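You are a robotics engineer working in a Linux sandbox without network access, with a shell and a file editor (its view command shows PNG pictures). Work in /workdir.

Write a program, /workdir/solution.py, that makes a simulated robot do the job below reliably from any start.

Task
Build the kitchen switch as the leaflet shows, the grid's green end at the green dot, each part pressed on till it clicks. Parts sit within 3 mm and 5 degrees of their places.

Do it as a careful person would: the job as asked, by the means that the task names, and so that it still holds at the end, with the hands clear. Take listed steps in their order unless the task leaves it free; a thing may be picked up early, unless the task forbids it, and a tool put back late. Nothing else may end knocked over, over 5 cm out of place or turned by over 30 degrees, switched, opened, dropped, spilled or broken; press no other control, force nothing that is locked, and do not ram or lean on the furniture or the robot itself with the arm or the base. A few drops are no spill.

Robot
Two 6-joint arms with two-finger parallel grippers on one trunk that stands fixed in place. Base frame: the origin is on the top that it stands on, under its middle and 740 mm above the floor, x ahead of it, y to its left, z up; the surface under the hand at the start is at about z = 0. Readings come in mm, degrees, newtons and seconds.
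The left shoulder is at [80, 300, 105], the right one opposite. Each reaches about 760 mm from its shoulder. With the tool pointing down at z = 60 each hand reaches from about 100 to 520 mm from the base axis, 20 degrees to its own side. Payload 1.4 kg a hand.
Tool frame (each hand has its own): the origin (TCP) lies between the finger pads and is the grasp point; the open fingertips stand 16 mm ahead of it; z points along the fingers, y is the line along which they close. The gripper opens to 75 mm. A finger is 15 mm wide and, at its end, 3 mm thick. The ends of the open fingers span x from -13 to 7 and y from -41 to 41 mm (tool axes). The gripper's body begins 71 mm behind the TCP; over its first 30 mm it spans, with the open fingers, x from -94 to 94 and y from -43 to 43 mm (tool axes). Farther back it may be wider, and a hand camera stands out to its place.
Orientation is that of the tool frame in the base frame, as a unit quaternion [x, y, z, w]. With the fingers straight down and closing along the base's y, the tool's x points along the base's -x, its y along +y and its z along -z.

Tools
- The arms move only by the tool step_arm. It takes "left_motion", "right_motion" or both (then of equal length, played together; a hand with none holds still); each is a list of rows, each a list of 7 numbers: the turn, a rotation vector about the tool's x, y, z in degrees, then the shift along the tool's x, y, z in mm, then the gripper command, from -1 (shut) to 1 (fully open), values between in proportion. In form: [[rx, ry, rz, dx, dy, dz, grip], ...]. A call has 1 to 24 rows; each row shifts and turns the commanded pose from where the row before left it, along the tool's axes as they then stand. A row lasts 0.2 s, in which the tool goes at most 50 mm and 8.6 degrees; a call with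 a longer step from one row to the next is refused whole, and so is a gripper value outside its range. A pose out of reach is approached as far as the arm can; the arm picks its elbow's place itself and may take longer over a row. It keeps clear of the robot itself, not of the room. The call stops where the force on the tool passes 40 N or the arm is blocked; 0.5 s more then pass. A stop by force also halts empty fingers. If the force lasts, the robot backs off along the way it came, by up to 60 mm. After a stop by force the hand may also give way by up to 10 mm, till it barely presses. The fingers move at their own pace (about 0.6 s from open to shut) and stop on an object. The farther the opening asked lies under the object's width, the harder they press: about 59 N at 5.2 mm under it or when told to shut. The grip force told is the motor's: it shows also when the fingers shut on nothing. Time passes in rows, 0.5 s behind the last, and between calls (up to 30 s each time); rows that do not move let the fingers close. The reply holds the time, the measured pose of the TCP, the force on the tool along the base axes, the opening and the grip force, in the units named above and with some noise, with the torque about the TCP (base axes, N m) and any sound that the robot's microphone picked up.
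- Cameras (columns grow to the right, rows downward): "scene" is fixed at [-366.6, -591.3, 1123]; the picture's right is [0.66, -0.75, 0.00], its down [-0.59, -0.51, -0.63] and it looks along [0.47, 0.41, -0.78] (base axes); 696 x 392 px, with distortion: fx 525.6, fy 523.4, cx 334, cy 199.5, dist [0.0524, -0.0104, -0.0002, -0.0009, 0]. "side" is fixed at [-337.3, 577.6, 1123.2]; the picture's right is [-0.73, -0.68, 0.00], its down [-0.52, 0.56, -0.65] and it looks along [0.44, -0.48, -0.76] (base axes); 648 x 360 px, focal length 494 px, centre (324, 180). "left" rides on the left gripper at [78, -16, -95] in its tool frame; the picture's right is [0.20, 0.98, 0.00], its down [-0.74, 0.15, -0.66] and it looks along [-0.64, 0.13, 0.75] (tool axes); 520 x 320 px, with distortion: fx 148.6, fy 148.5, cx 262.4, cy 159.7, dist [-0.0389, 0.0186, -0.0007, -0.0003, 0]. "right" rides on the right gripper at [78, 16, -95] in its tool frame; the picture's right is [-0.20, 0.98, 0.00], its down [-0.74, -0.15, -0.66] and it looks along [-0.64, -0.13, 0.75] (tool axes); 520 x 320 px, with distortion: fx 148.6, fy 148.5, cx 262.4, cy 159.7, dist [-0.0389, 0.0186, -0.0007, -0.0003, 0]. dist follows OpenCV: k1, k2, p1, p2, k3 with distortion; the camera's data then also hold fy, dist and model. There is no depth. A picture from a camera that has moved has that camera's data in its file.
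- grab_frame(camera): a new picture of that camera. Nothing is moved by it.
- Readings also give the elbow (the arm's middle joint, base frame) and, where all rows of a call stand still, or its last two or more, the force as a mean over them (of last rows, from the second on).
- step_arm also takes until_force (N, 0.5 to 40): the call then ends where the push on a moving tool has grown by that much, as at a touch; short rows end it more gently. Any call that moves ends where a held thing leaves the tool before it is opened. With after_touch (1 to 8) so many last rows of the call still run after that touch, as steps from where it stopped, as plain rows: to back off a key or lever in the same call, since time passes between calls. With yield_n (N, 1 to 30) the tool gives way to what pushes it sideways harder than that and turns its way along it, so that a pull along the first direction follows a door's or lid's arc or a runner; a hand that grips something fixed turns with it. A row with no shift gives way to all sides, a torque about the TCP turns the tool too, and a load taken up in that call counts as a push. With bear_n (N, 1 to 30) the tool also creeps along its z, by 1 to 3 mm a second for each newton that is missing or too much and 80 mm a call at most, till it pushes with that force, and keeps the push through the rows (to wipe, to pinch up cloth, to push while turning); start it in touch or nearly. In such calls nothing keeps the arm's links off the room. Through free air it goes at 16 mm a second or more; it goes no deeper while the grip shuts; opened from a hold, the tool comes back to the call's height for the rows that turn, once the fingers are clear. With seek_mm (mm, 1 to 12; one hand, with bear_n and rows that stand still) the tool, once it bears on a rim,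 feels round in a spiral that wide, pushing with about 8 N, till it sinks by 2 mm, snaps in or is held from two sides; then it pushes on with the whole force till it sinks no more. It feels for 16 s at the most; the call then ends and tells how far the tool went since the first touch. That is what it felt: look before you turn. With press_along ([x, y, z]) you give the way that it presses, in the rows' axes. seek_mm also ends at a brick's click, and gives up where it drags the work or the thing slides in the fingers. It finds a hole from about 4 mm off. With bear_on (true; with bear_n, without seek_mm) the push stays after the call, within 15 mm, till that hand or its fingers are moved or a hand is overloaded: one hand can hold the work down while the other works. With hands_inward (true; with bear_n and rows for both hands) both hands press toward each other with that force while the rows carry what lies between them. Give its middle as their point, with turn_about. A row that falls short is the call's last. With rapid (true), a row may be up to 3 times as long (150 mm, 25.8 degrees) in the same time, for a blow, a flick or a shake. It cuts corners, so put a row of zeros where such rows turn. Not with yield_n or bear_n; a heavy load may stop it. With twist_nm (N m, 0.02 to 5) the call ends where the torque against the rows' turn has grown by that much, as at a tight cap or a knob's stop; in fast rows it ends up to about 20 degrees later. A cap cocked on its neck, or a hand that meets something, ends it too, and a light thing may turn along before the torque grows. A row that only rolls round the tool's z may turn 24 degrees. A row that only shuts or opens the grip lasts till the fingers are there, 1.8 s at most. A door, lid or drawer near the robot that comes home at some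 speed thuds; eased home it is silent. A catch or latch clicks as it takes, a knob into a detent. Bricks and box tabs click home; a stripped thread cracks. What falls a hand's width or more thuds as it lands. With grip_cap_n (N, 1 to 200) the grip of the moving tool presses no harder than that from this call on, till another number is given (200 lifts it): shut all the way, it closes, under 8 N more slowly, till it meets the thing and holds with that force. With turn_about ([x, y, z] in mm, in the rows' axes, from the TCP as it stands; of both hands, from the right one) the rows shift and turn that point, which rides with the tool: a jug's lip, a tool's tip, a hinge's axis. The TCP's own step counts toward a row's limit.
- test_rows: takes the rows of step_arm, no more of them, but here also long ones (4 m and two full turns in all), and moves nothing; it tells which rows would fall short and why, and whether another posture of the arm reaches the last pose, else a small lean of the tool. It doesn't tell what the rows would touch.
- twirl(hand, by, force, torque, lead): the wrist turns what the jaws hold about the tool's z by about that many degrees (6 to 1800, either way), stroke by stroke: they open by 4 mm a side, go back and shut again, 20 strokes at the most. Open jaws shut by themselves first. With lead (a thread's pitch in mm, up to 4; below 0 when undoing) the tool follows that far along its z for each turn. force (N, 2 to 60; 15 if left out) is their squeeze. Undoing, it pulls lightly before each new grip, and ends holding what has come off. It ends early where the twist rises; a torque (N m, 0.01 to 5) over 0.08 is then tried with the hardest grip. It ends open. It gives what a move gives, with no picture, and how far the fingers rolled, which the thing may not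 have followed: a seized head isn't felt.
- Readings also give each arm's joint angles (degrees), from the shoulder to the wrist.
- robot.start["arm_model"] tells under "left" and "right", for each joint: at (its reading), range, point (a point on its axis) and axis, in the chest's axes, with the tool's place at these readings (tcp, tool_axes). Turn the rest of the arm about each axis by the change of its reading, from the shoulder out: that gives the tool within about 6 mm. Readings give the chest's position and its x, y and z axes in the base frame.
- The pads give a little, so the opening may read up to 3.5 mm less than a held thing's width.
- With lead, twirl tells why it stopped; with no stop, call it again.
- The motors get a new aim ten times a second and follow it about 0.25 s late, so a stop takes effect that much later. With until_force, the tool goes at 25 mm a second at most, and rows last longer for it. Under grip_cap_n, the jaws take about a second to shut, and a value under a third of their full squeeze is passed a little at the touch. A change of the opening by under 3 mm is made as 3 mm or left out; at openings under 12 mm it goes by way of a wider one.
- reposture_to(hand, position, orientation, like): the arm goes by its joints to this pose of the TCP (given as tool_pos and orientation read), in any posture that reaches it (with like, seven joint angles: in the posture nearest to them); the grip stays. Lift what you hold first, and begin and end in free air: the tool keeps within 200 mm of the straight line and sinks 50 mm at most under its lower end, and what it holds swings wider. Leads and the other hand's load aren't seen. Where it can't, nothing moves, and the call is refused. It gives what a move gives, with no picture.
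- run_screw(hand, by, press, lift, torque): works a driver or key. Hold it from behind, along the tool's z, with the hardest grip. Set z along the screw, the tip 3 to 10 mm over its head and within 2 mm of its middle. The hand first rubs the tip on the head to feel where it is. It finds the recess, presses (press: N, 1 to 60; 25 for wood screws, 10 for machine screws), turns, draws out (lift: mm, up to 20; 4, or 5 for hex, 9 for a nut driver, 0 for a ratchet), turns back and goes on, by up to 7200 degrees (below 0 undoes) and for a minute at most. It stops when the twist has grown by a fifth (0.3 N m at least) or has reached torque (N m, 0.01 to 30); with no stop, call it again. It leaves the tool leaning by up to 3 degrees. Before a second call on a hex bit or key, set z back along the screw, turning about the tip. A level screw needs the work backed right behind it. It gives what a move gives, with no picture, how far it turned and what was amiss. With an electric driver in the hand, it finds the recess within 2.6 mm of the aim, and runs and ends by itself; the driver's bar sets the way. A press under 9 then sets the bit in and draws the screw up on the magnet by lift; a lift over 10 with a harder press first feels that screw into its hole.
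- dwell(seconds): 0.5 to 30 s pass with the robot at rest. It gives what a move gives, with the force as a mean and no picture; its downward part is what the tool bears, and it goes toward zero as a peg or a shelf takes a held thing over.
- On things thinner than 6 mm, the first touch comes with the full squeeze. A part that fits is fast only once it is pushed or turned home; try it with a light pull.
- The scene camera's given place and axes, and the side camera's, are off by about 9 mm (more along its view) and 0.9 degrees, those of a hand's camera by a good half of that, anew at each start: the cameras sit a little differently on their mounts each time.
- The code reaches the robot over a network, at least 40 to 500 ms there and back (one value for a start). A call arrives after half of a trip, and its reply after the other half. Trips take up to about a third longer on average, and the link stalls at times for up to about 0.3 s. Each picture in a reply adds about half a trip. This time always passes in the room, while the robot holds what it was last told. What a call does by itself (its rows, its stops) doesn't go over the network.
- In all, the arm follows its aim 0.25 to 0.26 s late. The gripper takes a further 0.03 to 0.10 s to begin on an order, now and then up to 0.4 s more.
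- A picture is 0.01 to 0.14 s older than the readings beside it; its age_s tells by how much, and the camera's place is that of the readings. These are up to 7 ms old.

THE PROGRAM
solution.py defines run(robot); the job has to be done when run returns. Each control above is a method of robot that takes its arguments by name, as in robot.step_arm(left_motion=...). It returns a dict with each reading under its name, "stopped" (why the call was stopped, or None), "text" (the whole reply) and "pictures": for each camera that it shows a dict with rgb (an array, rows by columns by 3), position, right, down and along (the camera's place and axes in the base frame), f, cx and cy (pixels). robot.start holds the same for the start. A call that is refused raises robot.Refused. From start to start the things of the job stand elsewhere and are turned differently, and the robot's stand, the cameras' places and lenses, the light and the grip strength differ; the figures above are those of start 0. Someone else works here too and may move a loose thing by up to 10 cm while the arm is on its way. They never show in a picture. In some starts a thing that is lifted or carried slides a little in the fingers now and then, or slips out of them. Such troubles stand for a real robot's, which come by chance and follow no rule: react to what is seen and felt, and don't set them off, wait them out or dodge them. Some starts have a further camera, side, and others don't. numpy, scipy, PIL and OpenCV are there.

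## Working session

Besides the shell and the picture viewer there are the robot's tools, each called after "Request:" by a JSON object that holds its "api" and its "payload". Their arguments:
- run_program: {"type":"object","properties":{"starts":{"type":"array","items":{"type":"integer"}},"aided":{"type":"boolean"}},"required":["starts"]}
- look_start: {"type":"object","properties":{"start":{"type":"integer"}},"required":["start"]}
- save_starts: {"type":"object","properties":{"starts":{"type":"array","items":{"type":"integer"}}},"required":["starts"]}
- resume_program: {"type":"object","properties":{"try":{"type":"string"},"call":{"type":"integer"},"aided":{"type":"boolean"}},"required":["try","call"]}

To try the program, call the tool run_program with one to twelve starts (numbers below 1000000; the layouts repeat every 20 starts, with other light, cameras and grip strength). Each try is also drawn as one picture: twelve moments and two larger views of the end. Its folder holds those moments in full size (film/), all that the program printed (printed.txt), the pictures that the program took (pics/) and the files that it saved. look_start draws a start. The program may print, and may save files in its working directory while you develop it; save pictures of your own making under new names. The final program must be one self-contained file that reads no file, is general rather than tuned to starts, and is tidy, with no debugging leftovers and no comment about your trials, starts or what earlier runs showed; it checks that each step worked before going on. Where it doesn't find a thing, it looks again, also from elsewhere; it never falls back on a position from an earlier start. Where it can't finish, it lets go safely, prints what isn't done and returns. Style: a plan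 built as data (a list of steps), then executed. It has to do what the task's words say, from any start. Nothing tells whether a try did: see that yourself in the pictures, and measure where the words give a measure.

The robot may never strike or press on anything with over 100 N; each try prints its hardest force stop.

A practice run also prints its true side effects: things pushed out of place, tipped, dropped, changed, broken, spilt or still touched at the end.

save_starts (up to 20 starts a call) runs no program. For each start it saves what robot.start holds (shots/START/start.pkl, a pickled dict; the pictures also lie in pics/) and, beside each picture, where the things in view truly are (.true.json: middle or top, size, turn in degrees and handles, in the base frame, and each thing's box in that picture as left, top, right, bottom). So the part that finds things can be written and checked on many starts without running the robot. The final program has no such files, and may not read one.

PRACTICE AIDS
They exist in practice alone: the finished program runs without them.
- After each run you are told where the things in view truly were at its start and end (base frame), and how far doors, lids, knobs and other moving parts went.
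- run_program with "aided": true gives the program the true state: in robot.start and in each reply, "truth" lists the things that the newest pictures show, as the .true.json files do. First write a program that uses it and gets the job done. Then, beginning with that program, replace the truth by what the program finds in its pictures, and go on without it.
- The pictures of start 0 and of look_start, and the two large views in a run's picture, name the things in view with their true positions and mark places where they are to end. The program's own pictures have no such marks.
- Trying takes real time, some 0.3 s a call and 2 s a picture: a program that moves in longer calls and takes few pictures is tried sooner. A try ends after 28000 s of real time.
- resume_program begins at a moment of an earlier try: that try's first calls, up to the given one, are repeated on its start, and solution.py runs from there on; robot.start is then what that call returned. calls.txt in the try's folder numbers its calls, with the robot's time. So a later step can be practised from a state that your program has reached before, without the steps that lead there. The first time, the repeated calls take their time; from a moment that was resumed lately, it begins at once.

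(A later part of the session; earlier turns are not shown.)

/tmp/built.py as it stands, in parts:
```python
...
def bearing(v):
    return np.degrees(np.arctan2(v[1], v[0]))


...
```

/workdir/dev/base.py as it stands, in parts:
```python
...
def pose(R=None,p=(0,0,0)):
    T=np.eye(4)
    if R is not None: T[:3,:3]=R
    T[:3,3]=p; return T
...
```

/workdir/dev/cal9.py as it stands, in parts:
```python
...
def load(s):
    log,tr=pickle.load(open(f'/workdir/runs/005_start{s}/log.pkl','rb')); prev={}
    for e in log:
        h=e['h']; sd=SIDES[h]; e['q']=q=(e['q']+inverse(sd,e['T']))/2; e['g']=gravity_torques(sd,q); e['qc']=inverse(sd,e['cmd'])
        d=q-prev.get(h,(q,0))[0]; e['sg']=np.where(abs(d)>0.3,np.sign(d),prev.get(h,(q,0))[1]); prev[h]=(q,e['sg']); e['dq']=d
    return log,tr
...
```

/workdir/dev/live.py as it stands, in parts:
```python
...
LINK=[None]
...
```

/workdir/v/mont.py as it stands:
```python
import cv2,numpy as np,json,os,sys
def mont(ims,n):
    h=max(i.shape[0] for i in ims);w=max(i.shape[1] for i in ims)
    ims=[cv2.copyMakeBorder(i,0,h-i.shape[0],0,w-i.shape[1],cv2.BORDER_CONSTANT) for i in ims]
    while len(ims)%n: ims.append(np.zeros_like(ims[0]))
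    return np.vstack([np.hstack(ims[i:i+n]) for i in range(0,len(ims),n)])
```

View /workdir/v/a.png

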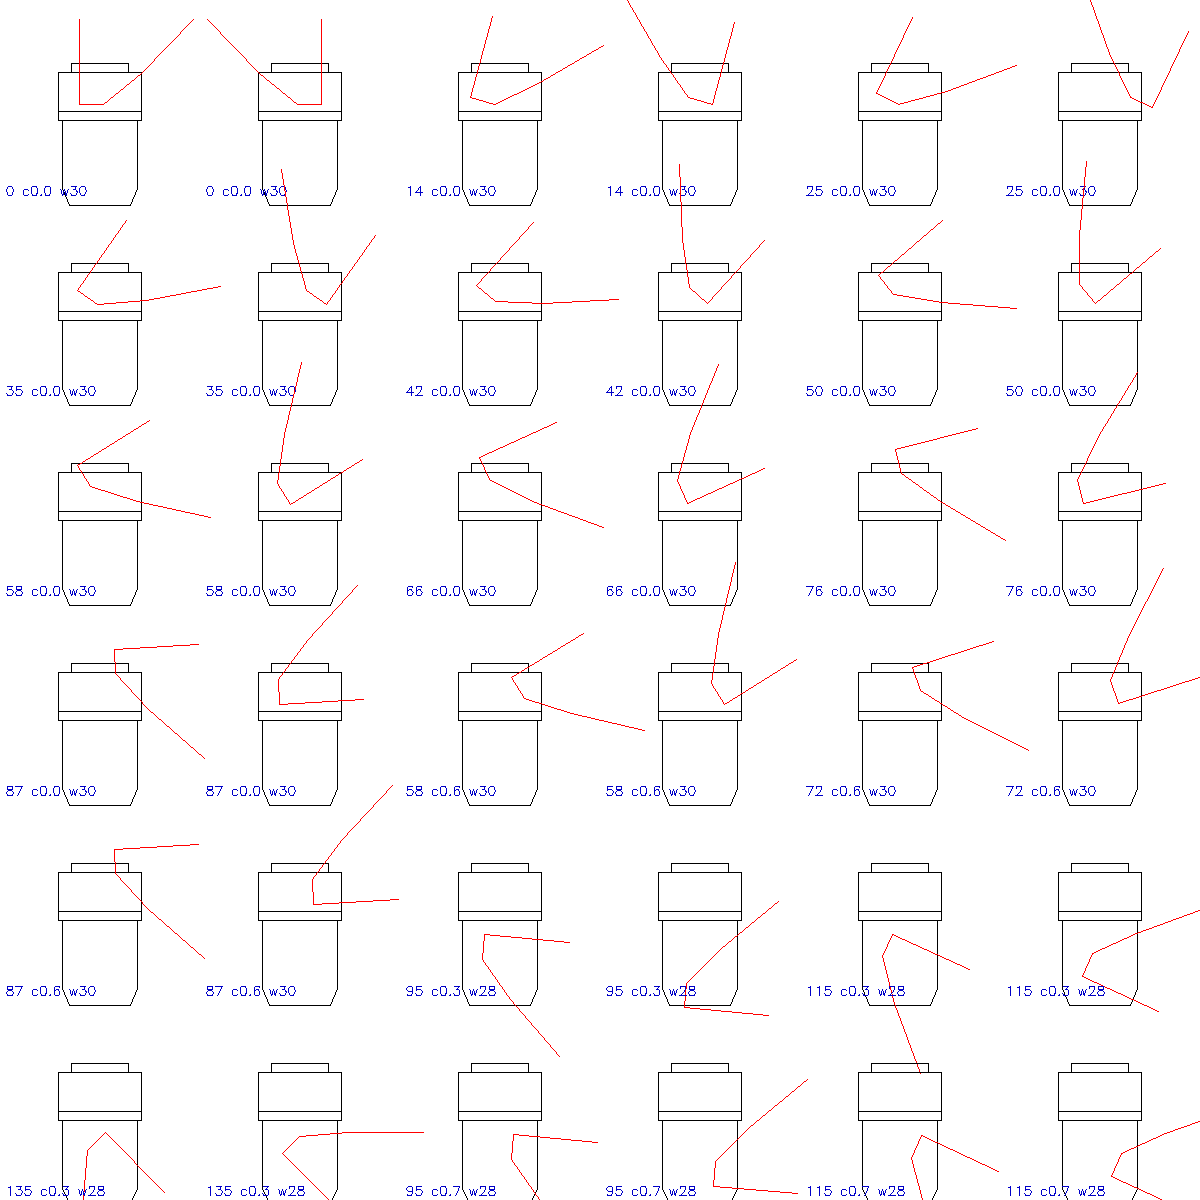

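```bash
cd /workdir; for s in 1 3 7 8 10; do grep -B16 -E "didn't get round" runs/014_start$s/notes.txt | grep -E "miss|plan|TROUBLE|land|>>" | cut -c1-110 | sed -E "s/^/$s /; s/ +/ /g"; done | head -110
```

```text
3 211 miss [ 0.7 0.15 -0.46]
3 214 TROUBLE the dimmer wasn't caught well
3 222 plan 2.61 r+43(z1 o46) r-42(z29 o46)
3 227 land 2 0.97
3 230 miss [10.62 -2.95 0.28]
3 231 land 0 0.63
3 238 miss [11.18 -4. 0.5 ]
3 240 land 1 0.99
3 246 miss [11.18 -4.69 0.98]
3 247 TROUBLE the fingers didn't get round the dimmer
3 889 land 0 1.35
3 902 plan 3.19 r+32(z9 o40) r-48(z51 o40)
3 907 land 1 0.35
3 910 miss [ 6.38 -2.02 0.84]
3 911 land 0 0.81
3 914 miss [ 8.02 -2.81 1.03]
3 915 land 0 0.76
3 918 miss [ 7.81 -2.56 0.92]
3 919 TROUBLE the fingers didn't get round the fuse carrier
3 928 plan 3.69 r+32(z10 o40) r-48(z51 o40)
3 933 land 1 0.72
3 939 miss [ 6.24 -0.97 1.05]
3 941 land 1 0.55
3 944 miss [ 7.21 -2.8 0.39]
3 945 land 0 0.86
3 950 miss [ 9.01 -2.7 0.65]
3 951 TROUBLE the fingers didn't get round the fuse carrier
3 1051 land 1 1.11
3 1064 plan 3.18 r+31(z10 o40) r-48(z51 o40)
3 1069 land 1 0.68
3 1075 miss [ 3.65 0.55 -0.32]
3 1078 land 2 0.61
3 1083 miss [ 3.91 -0.71 0.37]
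3 1084 land 0 0.77
3 1089 miss [ 5.02 -0.75 0.4 ]
3 1090 TROUBLE the fingers didn't get round the fuse carrier
7 368 miss [0.87 0.03 0.4 ]
7 371 TROUBLE the black switch wasn't caught well
7 380 plan 2.89 r+45(z0 o46) r-42(z29 o46)
7 384 land 1 0.58
7 390 miss [ 9.78 -2.26 1.69]
7 391 land 0 0.44
7 398 miss [14.13 -3.08 2.84]
7 400 land 1 0.45
7 406 miss [15.37 -4.21 2.72]
7 407 TROUBLE the fingers didn't get round the black switch
7 737 plan 1.21 l+0(z10 o74) l+0(z45 o74)
7 744 land 3 0.41
7 747 miss [-1.33 -0.6 4.11]
7 751 land 3 0.36
7 754 miss [0.37 1.1 3.45]
7 755 land 0 0.97
7 758 miss [1.62 2.23 3.11]
7 759 TROUBLE the fingers didn't get round the cover
7 769 plan 1.39 l-20(z10 o74) l-19(z45 o74)
7 772 land 0 0.29
7 775 miss [-0.02 -0.24 3.69]
7 776 land 0 0.62
7 779 miss [-0.74 -0.29 2.8 ]
7 781 land 1 0.43
7 784 miss [-0.66 0.18 3.46]
7 785 TROUBLE the fingers didn't get round the cover
7 795 plan 1.49 l-20(z10 o74) l-19(z45 o74)
7 798 land 0 0.77
7 801 miss [ 0.82 -0.3 2.77]
7 802 land 0 0.67
7 805 miss [ 0.67 -0.5 3.14]
7 806 land 0 0.90
7 810 miss [ 1.19 -0.07 2.84]
7 811 TROUBLE the fingers didn't get round the cover
7 820 plan 1.49 l-20(z10 o74) l-19(z45 o74)
7 825 land 1 0.34
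7 828 miss [-0.47 1.02 3.07]
7 831 land 2 0.53
7 834 miss [-0.91 1. 3.75]
7 837 land 2 0.52
7 840 miss [-0.16 0.29 3.81]
7 841 TROUBLE the fingers didn't get round the cover
8 379 TROUBLE the red switch wasn't caught well
8 407 plan 2.40 r+51(z10 o46) r-34(z29 o46)
8 411 land 0 0.84
8 414 miss [ 8.63 -5.4 2.71]
8 416 land 1 1.01
8 419 miss [12.16 -8.61 2.29]
8 423 land 3 0.30
8 426 miss [ 9.95 -4.7 2.56]
8 427 TROUBLE the fingers didn't get round the red switch
10 504 plan 2.64 r+45(z10 o46) r-42(z29 o46)
10 508 land 1 1.07
10 511 miss [8.95 2.55 1.59]
10 513 land 1 0.61
10 516 miss [7.24 1.46 1.22]
10 517 land 0 0.76
10 520 miss [9.46 2.04 1.44]
10 521 TROUBLE the fingers didn't get round the fuse module
```

```bash
cd /workdir; dev/n 014 1 253 330 "slip\?|block 0"; dev/n 014 1 500 530 "slip\?|block 0"
```

```text
 253 grasp 0.28 0.53 [1.17 -0.1 -0.48 0.45 -0.34 0.93] 29.3
 253 plan 1.68 r-41(z55 o46) r+50(z29 o46)
 256 grasp 0.35 0.54 [1.23 0.07 -0.29 0.66 0.74 0.87] 29.3
 258 land 2 0.47
 259 peck 0.0 0.0 [-0.13 -1.05 20.73 1.2 3.65 0.34] lead [-0.23 1.75 -0.23 0.1 -1.48 -0.53]
 260 grasp 0.30 0.53 [1.44 0.06 -0.18 0.82 -0.34 1.18] 29.3
 260 SEEN [1.64 -1.7 21.29 1.1 2.42 0.94]
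 262 grasp 0.34 0.53 [1.43 0. -0.18 0.54 -0.16 1.18] 29.3
 264 land 2 0.45
 265 peck 0.0 0.0 [0.24 -1.51 20.17 0.62 2.71 -0.19] lead [-0.26 1.84 -0.02 0.09 -1.07 -0.65]
 266 grasp 0.27 0.53 [1.33 -0.01 -0.22 0.58 0.08 0.82] 29.3
 266 SEEN [1.01 -1.64 20.29 0.47 2.91 -0.26]
 268 grasp 0.35 0.52 [1.56 0.03 -0.3 0.61 -0.97 1.09] 29.3
 270 land 2 0.58
 271 peck 0.5 0.0 [0.27 -1.36 20.88 0.85 2.36 -0.41] lead [0.05 2.52 -0.21 0.48 -0.82 -0.39]
 272 grasp 0.24 0.53 [0.91 -0.1 -0.29 0.54 1.55 0.26] 29.3
 272 SEEN [0.56 -1.72 21.15 0.44 4.99 -0.94]
 274 grasp 0.24 0.54 [0.79 0.16 -0.58 -0.08 2.51 0.85] 29.3
 286 land 11 1.51
 287 peck -0.4 0.4 [-1.42 -1.17 20.32 1.95 1.21 -0.01] lead [-0.3 1.77 -0.02 0.51 -2.38 -0.65]
 288 grasp 0.28 0.54 [0.65 -0.02 -0.07 0.24 2.78 0.54] 29.3
 288 SEEN [-1.08 -2.28 21.06 2.12 1.33 0.11]
 290 grasp 0.33 0.54 [1.27 0.06 -0.17 0.54 -0.2 0.69] 29.3
 299 land 9 0.73
 300 peck 0.1 -0.7 [-0.82 -2.45 20.47 2.46 1.43 -0.27] lead [-0.23 1.89 -0.24 0.29 -1.48 -0.15]
 301 grasp 0.25 0.54 [1.09 -0.04 -0.16 0.52 0.81 0.08] 29.6
 301 SEEN [-0.28 -2.31 20.57 2.45 2.35 -0.64]
 303 grasp 0.34 0.52 [1.54 -0.01 -0.2 0.65 -1.43 0.65] 29.3
 305 land 2 0.45
 306 peck 0.5 0.6 [-0.76 -1.59 19.71 1.28 0.98 0.37] lead [-0.19 1.55 -0.27 0.34 -1.51 -0.61]
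 307 grasp 0.30 0.54 [0.53 0.05 -0.53 0.05 2.07 0.66] 29.6
 307 SEEN [-0.66 -2.03 19.75 0.63 4.22 0.48]
 309 grasp 0.33 0.54 [1.5 0.04 -0.27 0.54 -1.24 0.76] 29.6
 313 land 4 0.56
 314 peck -0.9 -0.2 [-0.69 -2.01 20.06 1.22 1.46 0.06] lead [0. 2.34 -0.4 0.63 -0.6 -0.13]
 315 grasp 0.29 0.54 [0.61 0.22 -0.73 -0.39 1.84 0.65] 29.6
 315 SEEN [-0.97 -1.81 19.98 0.02 4.48 0.22]
 317 grasp 0.30 0.53 [0.53 0.34 -0.85 -0.33 2.07 0.99] 29.3
 329 land 11 1.56
 330 peck 0.8 -0.5 [-1.17 -1.88 19.24 1.24 1.89 0.53] lead [0.04 2.12 -0.56 -0.33 -2.67 -0.12]
 501 land 2 0.36
 502 peck -1.5 -0.9 [-1.64 -1.36 18.64 2.04 3.02 -0.12] lead [0.4 1.47 -0.87 1.87 -0.95 0.87]
 503 grasp 0.30 0.53 [0.85 -0.25 -0.01 0.08 2.16 0.08] 29.0
 503 SEEN [-1.12 -0.8 19. 1.78 3.11 0.18]
 504 slid [-1.35 -0.68 17.62 0.11 2.46 0.82] lead [0.14 1.15 0.07 -0.86 -2.06 0.9]
 505 push 6 [277.73 -86.06 86.73] [-1.4 -0.1 7.6]
 513 land 2 0.73
 514 touch [-0.57 -1.12 -9.3 0.89 -1.15 0.08] lead [0.67 2.38 -0.34 0.69 0.07 0.57]
 515 push 8 [283.81 -87.6 91.02] [-2.1 -1. 9.1]
 516 push 14 [283.25 -87.89 89.58] [-1.2 0.6 14.5]
 517 push 20 [282.65 -87.91 85.17] [-0.1 1.3 16.5]
 518 >> heard: snap
 518 push 26 [281.36 -89.36 80.35] [0.5 1. 22.7]
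 519 pressed [-2.03 -0.65 -0.8 -0.92 -1.72 -0.11]
 528 CONFIRM dimmer 0.44 [0.1 -0.13 -0.15 -0.04 2. 0.39] block [0.92 -2.44 -0.05 0.07 -0.01 0.35] clicks 2
 528 STEP fit black switch
```

```bash
cd /workdir; dev/n 014 1 671 790 "block 0|land"; ls runs/014_start1/shots | awk -F_ '$1>=681 && $1<=775' | tr '\n' ' '; cat dev/m.py
```

```text
 671 CONFIRM red switch 0.48 [-0.22 0.67 0.62 -1.35 0.16 0.01] block [0.39 0.46 0. 0.1 -0.03 0.11] clicks 4
 671 STEP fit fuse module
 681 recognised fuse module 0.37 (([342.29, -427.17, 21.36]), 86)
 681 plan 3.45 r+0(z10 o46) r+0(z45 o46) r-51(z45 o46) r+35(z29 o46)
 684 spot 0.47 1.00 [0.08 0.16 -0.08 -0.25 -0.08 0.15]
 687 spot 0.55 1.00 [-0.32 0.35 -0.12 -0.72 0.79 0.33]
 687 miss [2.11 -0.58 0.28]
 688 opening 29.0 29.7
 690 slip? 0.44 [0.59 -0.25 0.09 1.52 0.83 0.63]
 690 grasp 0.42 0.51 [0.37 -0.29 -0.13 1.23 0.77 0.61] 29.0
 690 plan 2.95 r+9(z53 o46) r-1(z45 o46) r-51(z45 o46) r+35(z29 o46)
 693 slip? 0.43 [0.86 -0.22 0.22 1.4 0.44 0.62]
 693 grasp 0.43 0.51 [0.45 -0.3 -0.13 1.12 0.46 0.54] 29.0
 695 put down [0.28 -0.56 0.84 -0.65 0.12 -0.36] 0.3365198923496493
 709 recognised fuse module 0.50 None
 709 TROUBLE the fuse module is no longer where it was
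 709 STEP fit fuse module
 727 recognised fuse module 0.07 None
 745 recognised fuse module 0.08 None
 762 recognised fuse module 0.12 (([317.27, -157.14, 56.4]), 93)
 771 recognised fuse module 0.10 None
 771 TROUBLE the fuse module is no longer where it was
 771 STEP fit fuse module
 789 recognised fuse module 0.07 None
0681_inspect0.jpg 0681_inspect1.jpg 0681_inspect2.jpg 0684_spot0.jpg 0687_spot0.jpg 0690_grasp.pkl 0690_grasp0.jpg 0693_grasp.pkl 0693_grasp0.jpg import sys,glob,cv2;sys.path[:0]=['/workdir/v']
from mont import mont
# m.py run start cols size pattern...
run,s,cols,size=sys.argv[1],sys.argv[2],int(sys.argv[3]),int(sys.argv[4]); F=[]
for p in sys.argv[5:]: F+=sorted(glob.glob(f'/workdir/runs/{run}_start{s}/shots/*{p}*.jpg'))
I=[cv2.imread(f) for f in F]; I=[cv2.resize(i,None,fx=size/400,fy=size/400,interpolation=cv2.INTER_AREA) for i in I]
cv2.imwrite('/workdir/v/a.png',mont(I,cols)); print(len(F))
```

```bash
cd /workdir; grep -n "STEP fit knob" runs/014_start3/notes.txt | head -2; a=$(grep "STEP fit knob" runs/014_start3/notes.txt | head -1 | awk '{print $1}'); dev/n 014 3 $a $((a+75)) "block 0|land|slip"; for s in 7 8 10; do echo; a=$(grep "STEP fit knob" runs/014_start$s/notes.txt | head -1 | awk '{print $1}'); dev/n 014 $s $a 9999 "block 0|land|slip|spot|grasp|push"; done
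```

```text
514:1147 STEP fit knob
688:1298 STEP fit knob
1147 CONFIRM fuse carrier 0.44 [-0.41 -0.06 -0.3 0.71 3.42 1.28] block [0.28 -0.78 0.01 -0.07 0.03 -0.15] clicks 5
1147 STEP fit knob
1157 recognised knob 0.38 (([229.9 , -118.98, 11.39]), 95)
1157 plan 4.12 r-36(z0 o31) r+59(z66 o31)
1161 spot 0.23 1.00 [-1.04 -0.04 0.88 -0.43 -0.3 -0.17]
1166 spot 0.31 1.00 [-0.53 0.23 1.19 -0.73 -0.13 -0.24]
1166 miss [0.44 1.23 -0.16]
1167 opening 19.5 21.1
1169 grasp 0.12 0.55 [-0.02 0.19 -0.25 0.08 1.07 0.01] 19.5
1169 plan 2.32 r-44(z46 o31) r+59(z66 o31)
1172 grasp 0.19 0.55 [0.02 0.12 -0.1 -0.03 3.9 0.] 19.5
1177 peck 0.0 0.0 [-1.7 0.19 11.02 -0.21 1.03 -0.22] lead [0.73 2.29 0.23 0.56 1.89 -0.67]
1178 grasp 0.17 0.55 [0.52 0.12 -0.17 -0.14 1.13 -0.] 19.5
1178 SEEN [-1.07 0.56 11.65 -0.19 -1.7 -0.26]
1180 grasp 0.19 0.55 [0.23 0.1 -0.05 0.05 2.69 -0.] 19.5
1190 peck 0.0 0.0 [-2.45 -0.77 11.56 0.07 -0.13 -0.58] lead [0.65 1.99 0.1 0.67 2.82 -0.83]
1191 grasp 0.19 0.55 [0.36 0.15 -0.17 0.04 1.99 0.] 19.5
1191 SEEN [-2.11 -0.78 11.6 -0.02 -0.66 -0.6]
1193 grasp 0.21 0.56 [0.62 0.15 -0.16 0.03 0.72 -0.02] 19.5
1197 peck 0.5 0.0 [-0.9 -0.88 14.07 -0.7 0.47 -1.] lead [0.89 2.98 0.36 0.18 1.43 -0.84]
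1198 grasp 0.18 0.56 [0.2 0.21 -0.21 -0.01 3.26 -0.] 19.5
1198 SEEN [-0.35 -0.67 14.66 -0.7 3.16 -1.17]
1200 grasp 0.18 0.55 [0.07 0.2 -0.15 -0.04 3.44 -0.02] 19.5
1203 peck -0.4 0.4 [0.78 -0.16 12.76 1.16 3.04 -0.32] lead [0.87 2.96 0.24 0.75 1.09 -0.72]
1204 grasp 0.18 0.56 [0.49 0.18 -0.18 -0.1 1.53 -0.01] 19.5
1204 SEEN [1.75 -0.12 13.16 1.17 1.07 -0.42]
1206 grasp 0.21 0.56 [0.3 0.2 -0.17 0.05 2.11 -0.] 19.5
1210 peck 0.1 -0.7 [-1. -0.26 11.47 -0.09 0.07 -0.96] lead [0.58 2.95 0.26 0.87 0.88 -0.81]
1211 grasp 0.17 0.55 [0.41 0.1 -0.13 -0.08 1.95 -0.] 19.5
1211 SEEN [-1.57 -0.76 11.92 -0.1 -0.13 -0.91]
1213 grasp 0.18 0.56 [0.23 0.24 -0.21 0.06 2.74 0.01] 19.5
1215 peck 0.5 0.6 [-1.08 -1.05 11.09 0.53 0.05 -0.7] lead [0.69 2.26 0.24 0.91 2. -0.71]
1216 grasp 0.18 0.56 [0.4 0.14 -0.16 -0.12 2.03 0.] 19.5
1216 SEEN [-1.06 -1.36 11.62 0.37 -0.52 -0.75]
1218 grasp 0.20 0.55 [0.49 0.14 -0.12 0. 1.1 -0.01] 19.5

 953 CONFIRM fuse carrier 0.50 [0.15 0.33 -0.81 -0.5 0.57 -0.01] block [0.39 0.24 -0.19 -0.04 0.06 -0.08] clicks 7
 953 STEP fit knob
 962 recognised knob 0.46 (([452.52, -176.07, 10.91]), 36)
 962 plan 2.52 r-9(z-1 o37) r-45(z66 o37)
 970 miss [-0.38 -0.51 1.65]
 971 opening 19.2 21.1
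 973 plan 2.02 r-15(z47 o37) r-45(z66 o37)
 979 peck 0.0 0.0 [-0.7 0.84 1.01 2.73 -0.68 1.17] lead [-0.06 1.78 -0.69 0.55 -0.19 0.16]
 980 SEEN [-0.05 0.22 1.24 2.59 -1.64 1.35]
 981 slid [-0.5 0.2 1.27 0.01 0.12 -0.06] lead [0.01 -0. -0.56 0.41 -0.16 0.2]
 990 touch [0.54 -0.44 -1.68 -0.07 0.23 1.08] lead [0.01 1.92 -0.6 0.4 0.02 0.21]
 993 >> heard: snap
 994 pressed [0.48 -0.59 -0.87 0.4 0.2 1.05]
1004 CONFIRM knob 0.57 [0.16 0.12 -0.63 0.57 -0.82 0.02] block [-0.23 0.02 0.03 -0.2 0. -0.06] clicks 8

 803 CONFIRM fuse carrier 0.50 [0.13 -0.27 0.25 -2.66 -1.44 1.84] block [-0.94 -1.13 0.08 -0.03 0.02 0.24] clicks 5
 803 STEP fit knob
 809 >> right hand out of reach, approached as far as the arm can: row 10 (row 10: the arm would meet the robot's body; short by 8.0 mm and 1.0 degrees)
 810 TROUBLE the right arm fell short of its path
 810 STEP fit knob
 820 recognised knob 0.53 (([225.6 , -243.92, 18.51]), 1)
 820 plan 1.01 r+0(z11 o37) r+0(z66 o37)
 828 miss [-1.15 -0.35 0.76]
 829 opening 19.8 21.1
 831 plan 0.50 r-17(z57 o37) r+0(z66 o37)
 835 peck 0.0 0.0 [-0.06 0.16 1.02 -1.33 -0.86 -0.15] lead [0.03 1.56 -0.16 -0. -0.15 0.06]
 836 SEEN [-0.75 -0.15 1.79 -0.85 -0.43 -0.06]
 837 slid [-0.32 0.43 1.23 0.18 0.1 -0.06] lead [0.05 0. -0.21 0.06 -0.13 0.01]
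 845 touch [-0.28 -0.45 -1.88 -0.24 0.12 0.34] lead [0.09 1.77 -0.08 -0.34 -0.06 -0.07]
 848 >> heard: snap
 849 pressed [-0.29 -0.93 -0.81 0.01 0.18 0.24]
 858 CONFIRM knob 0.64 [-0.19 -0.02 -0.68 0.54 1.2 -1.28] block [0.34 0.7 -0.36 0.07 0.03 -0.01] clicks 6

 777 CONFIRM fuse carrier 0.64 [-0.23 -0.39 0.05 -0.23 -0.8 0.68] block [0.73 -0.03 0. 0.02 0.02 -0.16] clicks 7
 777 STEP fit knob
 786 recognised knob 0.65 (([334.29, -240.47, 17.35]), 1)
 786 plan 1.05 r+0(z9 o37) r+0(z66 o37)
 794 miss [0.51 -0.49 -0.67]
 795 opening 19.7 21.1
 797 plan 0.50 r+10(z53 o37) r+1(z66 o37)
 804 peck 0.0 0.0 [-1. 0.06 0.53 -0.47 1.55 -0.01] lead [0.38 2.15 -1.51 0.47 0.36 0.56]
 805 SEEN [-0.02 -0.26 1.25 -0.23 0.52 0.01]
 806 slid [-0.52 0.27 1.6 -0.28 -0.31 0.29] lead [0.17 0.62 -1.5 0.28 0.05 0.65]
 818 touch [0.38 0.3 -2.24 0.51 -0.36 -0.64] lead [0.33 2.74 -1.8 0.32 0.25 0.56]
 821 >> heard: snap
 822 pressed [0.32 0.37 -2.07 0.63 -0.26 -0.7]
 831 CONFIRM knob 0.56 [0.21 0.27 -0.25 1.03 0.47 1.31] block [-0.41 -0.18 0.08 -0.07 0.05 0.01] clicks 8
```

```bash
cd /workdir; python3 - <<'E'
import sys,cv2,glob;sys.path[:0]=['/workdir/v']
from mont import mont
F=['runs/014_start3/shots/0910_spot0.jpg','runs/014_start3/shots/0230_spot0.jpg','runs/014_start10/shots/0511_spot0.jpg','runs/014_start7/shots/0747_spot0.jpg','runs/014_start7/shots/0737_inspect0.jpg','runs/014_start7/shots/0737_inspect1.jpg']
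cv2.imwrite('v/a.png',mont([cv2.imread(f) for f in F],3))
E
ls runs/014_start3 runs/014_start3/pics | head -30; sed -n '905,912p' runs/014_start3/calls.txt | cut -c1-200
```

```text
runs/014_start3:
calls.txt
film
film.png
land.pkl
notes.txt
pics
printed.txt
shots
solution.py
state_1_109.pkl
state_2_161.pkl
state_3_346.pkl
state_4_558.pkl
state_5_689.pkl
state_6_789.pkl
state_7_865.pkl
state_8_1147.pkl

runs/014_start3/pics:
000_left.json
000_left.png
000_right.json
000_right.png
000_scene.json
000_scene.png
000_side.json
000_side.png
006_scene.json
006_scene.png
905 2102.2 s step_arm
906 2102.3 s grab_frame
907 2104.7 s step_arm
908 2107.5 s step_arm
909 2108.8 s step_arm
910 2108.9 s grab_frame
911 2111.8 s step_arm
912 2114.7 s step_arm
```

View /workdir/v/a.png

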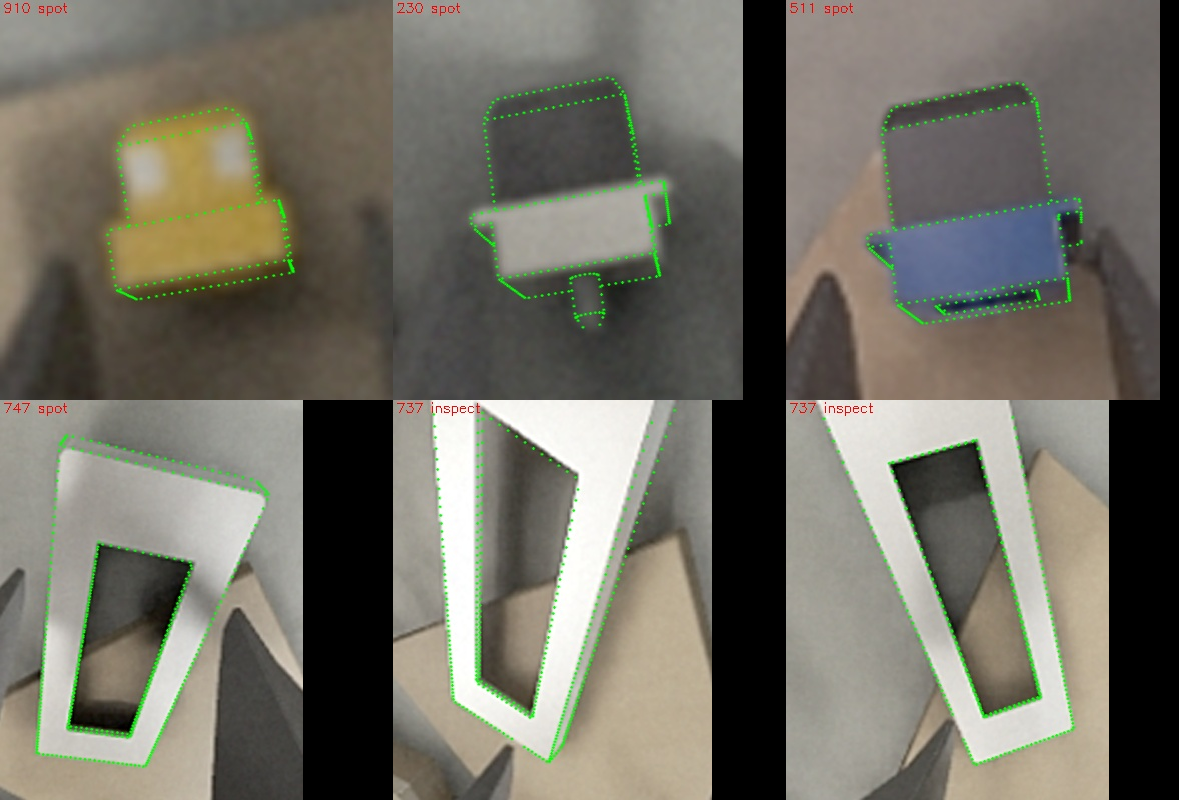

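```bash
cd /workdir; dev/n 014 7 737 760 "block 0|land"; dev/n 014 3 902 919 "block 0|land"; dev/n 014 10 500 521 "block 0|land"; cat > dev/st.py <<'E'
import sys,glob,pickle;sys.path[:0]=['/workdir/src','/workdir/dev']
import live
from live import *
import s6_arm
np.set_printoptions(precision=2,suppress=True,linewidth=170)
def state(run,s,i):
    f=glob.glob(f'/workdir/runs/{run}_start{s}/state_{i}_*.pkl')[0]
    job,link,_=pickle.load(open(f,'rb')); live.LINK[0]=link; return job,link
E
python3 - <<'E'
import sys;sys.path[:0]=['/workdir/dev']
from st import *
job,link=state('014',7,6)
for t in job.room.things: print(t.name, None if t.pose is None else (t.middle, round(bearing(t.pose[:,0]))))
for k,t in link.truth.items(): print(k,{a:b for a,b in t.items() if a not in('name','box')})
E
```

```text
 737 recognised cover 0.60 (([249.42, 301.77, 17.32]), 1)
 737 plan 1.21 l+0(z10 o74) l+0(z45 o74)
 741 spot 0.72 0.89 [-0.37 0.32 -0.25 0.77 -0.27 0.19]
 747 spot 0.73 0.89 [-0.18 0.33 -0.5 1.05 -0.19 0.15]
 747 miss [-1.33 -0.6 4.11]
 754 spot 0.72 0.89 [-0.19 0.58 -0.48 1.07 -0.2 0.17]
 754 miss [0.37 1.1 3.45]
 758 spot 0.63 0.89 [-0.04 0.35 -0.35 0.97 -0.22 0.12]
 758 miss [1.62 2.23 3.11]
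 759 TROUBLE the fingers didn't get round the cover
 759 STEP fit cover
 902 recognised fuse carrier 0.37 (([288.07, -159.85, 15.59]), 81)
 902 plan 3.19 r+32(z9 o40) r-48(z51 o40)
 906 spot 0.19 0.85 [0.22 -0.83 -0.17 -0.62 -0.08 -0.2]
 910 spot 0.34 0.85 [-0.04 -1.04 -0.27 -0.22 0.99 -1.2]
 910 miss [6.38 -2.02 0.84]
 914 spot 0.30 0.86 [-0.77 -1.45 -0.27 -1.39 -2.17 -0.87]
 914 miss [8.02 -2.81 1.03]
 918 spot 0.31 0.85 [-0.44 -1.26 -0.34 -1.03 -0.44 -0.99]
 918 miss [7.81 -2.56 0.92]
 919 TROUBLE the fingers didn't get round the fuse carrier
 919 STEP fit fuse carrier
 504 recognised fuse module 0.39 (([244.85, -419.01, 21.17]), 87)
 504 plan 2.64 r+45(z10 o46) r-42(z29 o46)
 507 spot 0.43 0.91 [0.02 -0.75 -0.65 -0.15 0.27 0.57]
 511 spot 0.55 0.91 [0.18 -0.49 -0.77 -0.06 0.46 0.39]
 511 miss [8.95 2.55 1.59]
 516 spot 0.54 0.91 [0.18 -0.39 -0.79 -0.17 0.43 0.12]
 516 miss [7.24 1.46 1.22]
 520 spot 0.55 0.91 [0.11 -0.47 -0.71 -0.2 0.73 0.4]
 520 miss [9.46 2.04 1.44]
 521 TROUBLE the fingers didn't get round the fuse module
 521 STEP fit fuse module
block (array([330.29, -26.8 ,  38.5 ]), -42)
board (array([346.99, 238.42,   9.  ]), -103)
board (array([ 337.76, -284.82,   13.  ]), -91)
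leaflet (array([580.05, -86.28, 132.  ]), -91)
grid None
dimmer None
black switch None
red switch None
fuse module None
cover (array([249.78, 302.01,  17.38]), 121)
fuse carrier (array([ 402.08, -244.25,   17.43]), 47)
knob (array([ 451.94, -177.57,   13.71]), -133)
switch mounting block {'centre': [319.0, -23.0, 23.0], 'size': [230.0, 140.0, 45.0], 'yaw': -41.0, 'tilt': 0, 'foot_top_z': [0.0, 45.0]}
switch grid {'centre': [319.0, -23.0, 47.0], 'size': [127.0, 48.0, 13.0], 'yaw': -41.0, 'tilt': 0, 'foot_top_z': [40.0, 53.0]}
dimmer module {'centre': [291.0, 1.0, 53.0], 'size': [23.0, 38.0, 48.0], 'yaw': 139.0, 'tilt': 0, 'foot_top_z': [29.0, 77.0]}
black switch module {'centre': [310.0, -15.0, 49.0], 'size': [23.0, 38.0, 40.0], 'yaw': 139.0, 'tilt': 0, 'foot_top_z': [29.0, 69.0]}
red switch module {'centre': [328.0, -31.0, 49.0], 'size': [23.0, 38.0, 40.0], 'yaw': 140.0, 'tilt': 1, 'foot_top_z': [29.0, 70.0]}
fuse module {'centre': [347.0, -47.0, 48.0], 'size': [23.0, 38.0, 37.0], 'yaw': 139.0, 'tilt': 0, 'foot_top_z': [29.0, 66.0]}
switch cover plate {'centre': [235.0, 304.0, 16.0], 'size': [146.0, 58.0, 14.0], 'yaw': 122.0, 'tilt': 0, 'foot_top_z': [9.0, 23.0]}
fuse carrier {'centre': [394.0, -239.0, 16.0], 'size': [15.0, 24.0, 23.0], 'yaw': 48.0, 'tilt': 77, 'foot_top_z': [6.0, 26.0]}
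dimmer knob {'centre': [444.0, -170.0, 12.0], 'size': [21.0, 21.0, 16.0], 'yaw': -106.0, 'tilt': 36, 'foot_top_z': [-2.0, 27.0]}
switch module board {'centre': [330.0, -280.0, 13.0], 'size': [200.0, 220.0, 25.0], 'yaw': -90.0, 'tilt': 0, 'foot_top_z': [0.0, 25.0]}
switch frame board {'centre': [333.0, 242.0, 9.0], 'size': [200.0, 220.0, 17.0], 'yaw': -103.0, 'tilt': 0, 'foot_top_z': [0.0, 17.0]}
switch leaflet {'centre': [591.0, -80.0, 133.0], 'size': [420.0, 193.0, 265.0], 'yaw': -90.0, 'tilt': 0, 'foot_top_z': [0.0, 265.0]}
```

```bash
cd /workdir; python3 - <<'E'
import sys,cv2,glob,json;sys.path[:0]=['/workdir/v']
from mont import mont
F=sorted(glob.glob('runs/014_start3/shots/1157_insp*.jpg'))+['runs/014_start3/shots/1172_grasp0.jpg']+sorted(glob.glob('runs/014_start7/shots/0962_insp*.jpg'))+['runs/014_start7/shots/0973_grasp0.jpg']+sorted(glob.glob('runs/014_start8/shots/0820_insp*.jpg'))+['runs/014_start8/shots/0858_confirm0.jpg']
cv2.imwrite('v/a.png',mont([cv2.resize(cv2.imread(f),None,fx=.72,fy=.72) for f in F],4))
for s in range(20):
    t=json.load(open(glob.glob(f'shots/{s}/pics/000_scene.true.json')[0]))
    t=t['things'] if isinstance(t,dict) else t
    print(s,[(x['name'][:6],x['centre'],x.get('tilt'),x.get('yaw')) for x in t if 'knob' in x['name'] or 'carrier' in x['name']], [x.get('tilt') for x in t if 'module' in x['name'] and 'board' not in x['name']],[x.get('tilt') for x in t if 'grid' in x['name'] or 'cover' in x['name']])
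E
```

```text
0 [('fuse c', [418.0, -340.0, 16.0], 77, -111.0), ('dimmer', [397.0, -390.0, 12.0], 32, -150.0)] [87, 87, 86, 87] [15, 0]
1 [('fuse c', [276.0, -352.0, 16.0], 77, 166.0), ('dimmer', [222.0, -314.0, 17.0], 0, 29.0)] [87, 87, 87, 87] [0, 0]
2 [('fuse c', [376.0, -278.0, 16.0], 88, 87.0), ('dimmer', [279.0, -235.0, 17.0], 0, 158.0)] [87, 87, 87, 87] [6, 0]
3 [('fuse c', [280.0, -158.0, 16.0], 77, -86.0), ('dimmer', [226.0, -142.0, 17.0], 0, -17.0)] [87, 87, 87, 87] [3, 0]
4 [('fuse c', [393.0, -165.0, 16.0], 77, 77.0), ('dimmer', [439.0, -204.0, 17.0], 0, 83.0)] [87, 87, 99, 87] [8, 0]
5 [('fuse c', [369.0, -197.0, 16.0], 77, 61.0), ('dimmer', [436.0, -119.0, 17.0], 0, -139.0)] [87, 87, 87, 69] [0, 0]
6 [('fuse c', [420.0, -405.0, 16.0], 77, 101.0), ('dimmer', [225.0, -257.0, 10.0], 86, -178.0)] [63, 87, 87, 65] [0, 0]
7 [('fuse c', [394.0, -239.0, 16.0], 77, 48.0), ('dimmer', [444.0, -171.0, 12.0], 36, -106.0)] [87, 87, 88, 87] [3, 0]
8 [('fuse c', [335.0, -384.0, 11.0], 71, -109.0), ('dimmer', [222.0, -247.0, 17.0], 0, -112.0)] [87, 87, 87, 87] [0, 0]
9 [('fuse c', [385.0, -424.0, 16.0], 77, 13.0), ('dimmer', [296.0, -273.0, 17.0], 0, -68.0)] [87, 87, 87, 87] [0, 0]
10 [('fuse c', [401.0, -302.0, 16.0], 77, 177.0), ('dimmer', [336.0, -231.0, 17.0], 0, -54.0)] [82, 87, 87, 87] [6, 0]
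11 [('fuse c', [438.0, -249.0, 16.0], 77, -87.0), ('dimmer', [327.0, -288.0, 17.0], 0, -134.0)] [87, 87, 90, 87] [14, 0]
12 [('fuse c', [379.0, -111.0, 16.0], 77, 170.0), ('dimmer', [320.0, -298.0, 10.0], 90, 45.0)] [87, 87, 87, 87] [3, 0]
13 [('fuse c', [240.0, -153.0, 16.0], 77, 7.0), ('dimmer', [368.0, -68.0, 10.0], 90, -171.0)] [87, 87, 87, 82] [0, 0]
14 [('fuse c', [201.0, -362.0, 16.0], 77, -171.0), ('dimmer', [358.0, -426.0, 17.0], 0, -119.0)] [87, 87, 87, 66] [17, 0]
15 [('fuse c', [225.0, -106.0, 16.0], 77, -16.0), ('dimmer', [331.0, -159.0, 17.0], 0, -15.0)] [87, 105, 114, 87] [18, 0]
16 [('fuse c', [416.0, -207.0, 16.0], 77, 60.0), ('dimmer', [262.0, -212.0, 17.0], 0, -142.0)] [87, 87, 87, 87] [17, 0]
17 [('fuse c', [339.0, -365.0, 16.0], 77, -135.0), ('dimmer', [242.0, -272.0, 17.0], 0, -140.0)] [87, 0, 87, 87] [8, 0]
18 [('fuse c', [259.0, -181.0, 16.0], 77, -26.0), ('dimmer', [439.0, -172.0, 17.0], 0, 171.0)] [65, 87, 87, 87] [0, 0]
19 [('fuse c', [358.0, -202.0, 16.0], 77, -147.0), ('dimmer', [319.0, -244.0, 17.0], 0, 134.0)] [87, 87, 87, 76] [5, 0]
```

View /workdir/v/a.png

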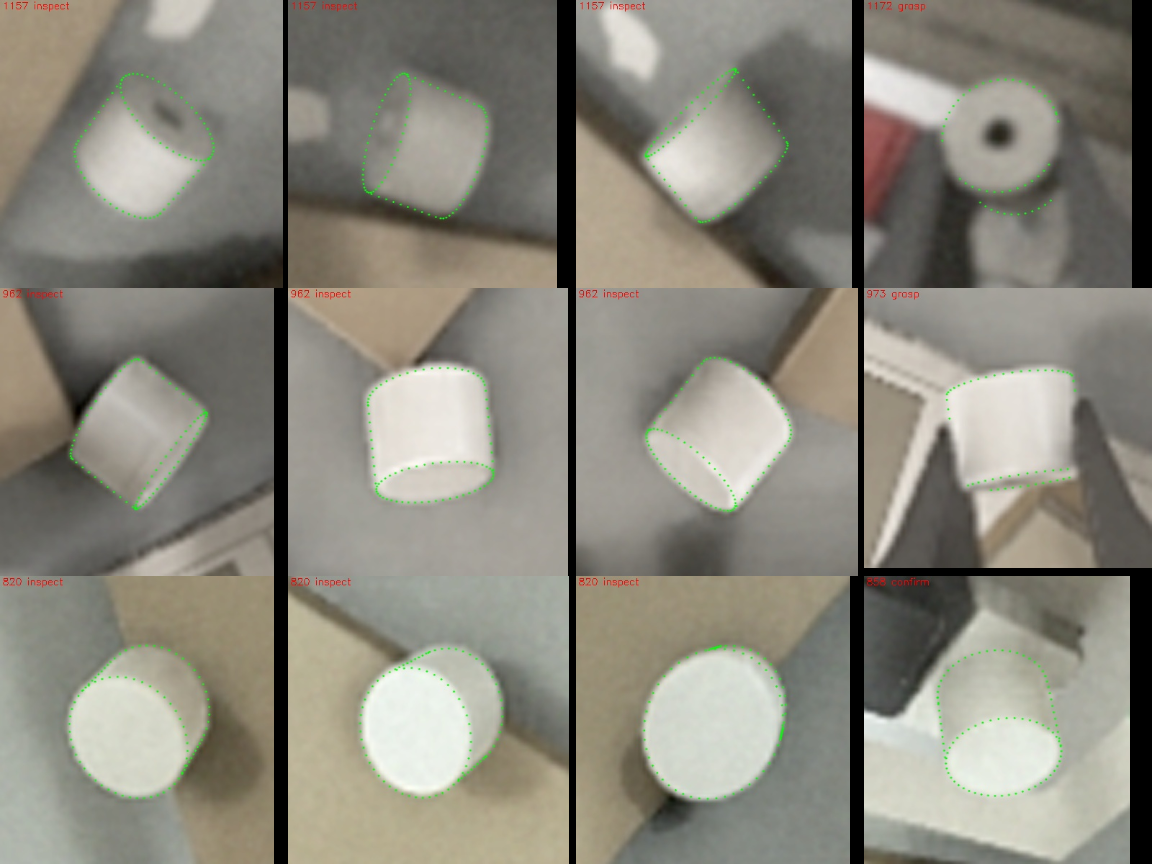

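```bash
cd /workdir; for s in 1 3 7 8 10; do grep -E "plan|put down" runs/014_start$s/notes.txt | grep -B1 "put down" | grep -v "^--" | sed -E 's/ +/ /g' | paste - - | awk -v s=$s '{print s,$1,$4,$5,$6,$7,$NF}' ; done | cut -c1-70; python3 - <<'E'
import pickle,numpy as np
np.set_printoptions(precision=2,suppress=True,linewidth=170)
for s in (7,10):
    L=pickle.load(open(f'/workdir/runs/014_start{s}/land.pkl','rb'))
    A=np.array([(l[1],l[2][1],l[2][2],l[2][3],l[3][1],l[4][1],l[5][1]) for l in L if l[3][1]>0])
    for side in(1,-1):
        B=A[A[:,0]==side]; B=B[np.argsort(B[:,1])]
        print(s,side,[ (round(b[:,1].mean()),round(b[:,6].mean(),2),round(b[:,6].std(),2),round(b[:,5].std(),2)) for b in np.array_split(B,6)])
E
```

```text
1 197 r-14(z59 o46) r+0(z9 o46) 2.164018435715416
1 605 r-33(z55 o46) r+58(z45 o46) 1.1922886912196873
1 690 r+9(z53 o46) r-1(z45 o46) 0.3365198923496493
3 183 r+2(z49 o44) r+7(z0 o44) 0.010832619922048536
3 287 r+28(z44 o46) r-56(z0 o46) 0.51074312610627
3 366 r-11(z49 o46) r+1(z45 o46) -1.2857431836581696
3 611 r+30(z45 o46) r-48(z9 o46) 3.463064620079649
3 709 r-39(z55 o46) r+57(z9 o46) 4.801398070289544
3 886 r-10(z51 o40) r+2(z9 o40) 1.0890185710535079
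3 988 r+31(z49 o40) r+28(z9 o40) -0.7718722285020796
3 1048 r+32(z49 o40) r+22(z9 o40) 0.08889031816541504
7 169 l-10(z47 o64) l+0(z0 o64) 0.5233328199820555
7 247 r+25(z49 o46) r-55(z9 o46) 0.37808430670531123
7 322 r-21(z58 o44) r-8(z0 o44) 0.38838978764818854
7 427 r+27(z44 o46) r-58(z9 o46) 3.0413641514269543
7 545 r-40(z49 o46) r+56(z0 o46) 16.907914495506503
7 672 r-39(z57 o46) r+57(z9 o46) 1.8844685728629358
8 176 r+15(z50 o46) r-65(z45 o46) -0.044083642263274214
8 273 r+31(z48 o46) r-50(z9 o46) 1.5661368656020898
8 351 r-7(z51 o46) r+0(z9 o46) 2.293114872572062
8 619 r+33(z52 o46) r-49(z9 o46) 0.5760841391188549
8 747 r+9(z46 o33) r-1(z0 o33) 1.339818565964607
10 134 l-4(z51 o64) l+0(z0 o64) 1.7363315095525493
10 229 r-22(z46 o46) r+0(z45 o46) -0.8647397149634628
10 311 r+21(z49 o46) r-59(z9 o46) 2.4858570733930847
10 418 r+27(z49 o46) r-50(z9 o46) 1.435052240576745
10 549 r+22(z50 o46) r-58(z9 o46) 1.544456068083754
10 635 l-13(z34 o74) l+3(z0 o74) 2.2885523868471935
10 719 r-6(z54 o40) r+1(z9 o40) 0.5167050391150347
7 1 [(-15, np.float64(0.68), np.float64(0.27), np.float64(0.3)), (0, np.float64(0.7), np.float64(0.21), np.float64(0.33)), (7, np.float64(0.88), np.float64(0.16), np.float64(0.12)), (15, np.float64(1.03), np.float64(0.13), np.float64(0.2)), (24, np.float64(1.19), np.float64(0.17), np.float64(0.19)), (35, np.float64(1.34), np.float64(0.18), np.float64(0.35))]
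7 -1 [(-17, np.float64(0.64), np.float64(0.25), np.float64(0.3)), (1, np.float64(0.94), np.float64(0.21), np.float64(0.29)), (17, np.float64(1.2), np.float64(0.17), np.float64(0.22)), (25, np.float64(1.39), np.float64(0.22), np.float64(0.47)), (33, np.float64(1.25), np.float64(0.24), np.float64(0.21)), (44, np.float64(2.29), np.float64(0.67), np.float64(0.4))]
10 1 [(-7, np.float64(0.33), np.float64(0.25), np.float64(0.29)), (2, np.float64(0.32), np.float64(0.3), np.float64(0.26)), (7, np.float64(0.69), np.float64(0.31), np.float64(0.2)), (17, np.float64(0.92), np.float64(0.22), np.float64(0.16)), (31, np.float64(1.15), np.float64(0.23), np.float64(0.1)), (40, np.float64(0.98), np.float64(0.51), np.float64(0.61))]
10 -1 [(-22, np.float64(0.47), np.float64(0.39), np.float64(0.22)), (-3, np.float64(0.82), np.float64(0.32), np.float64(0.27)), (9, np.float64(0.89), np.float64(0.41), np.float64(0.38)), (18, np.float64(1.32), np.float64(0.35), np.float64(0.25)), (26, np.float64(1.23), np.float64(0.33), np.float64(0.2)), (36, np.float64(1.48), np.float64(0.36), np.float64(0.18))]
```

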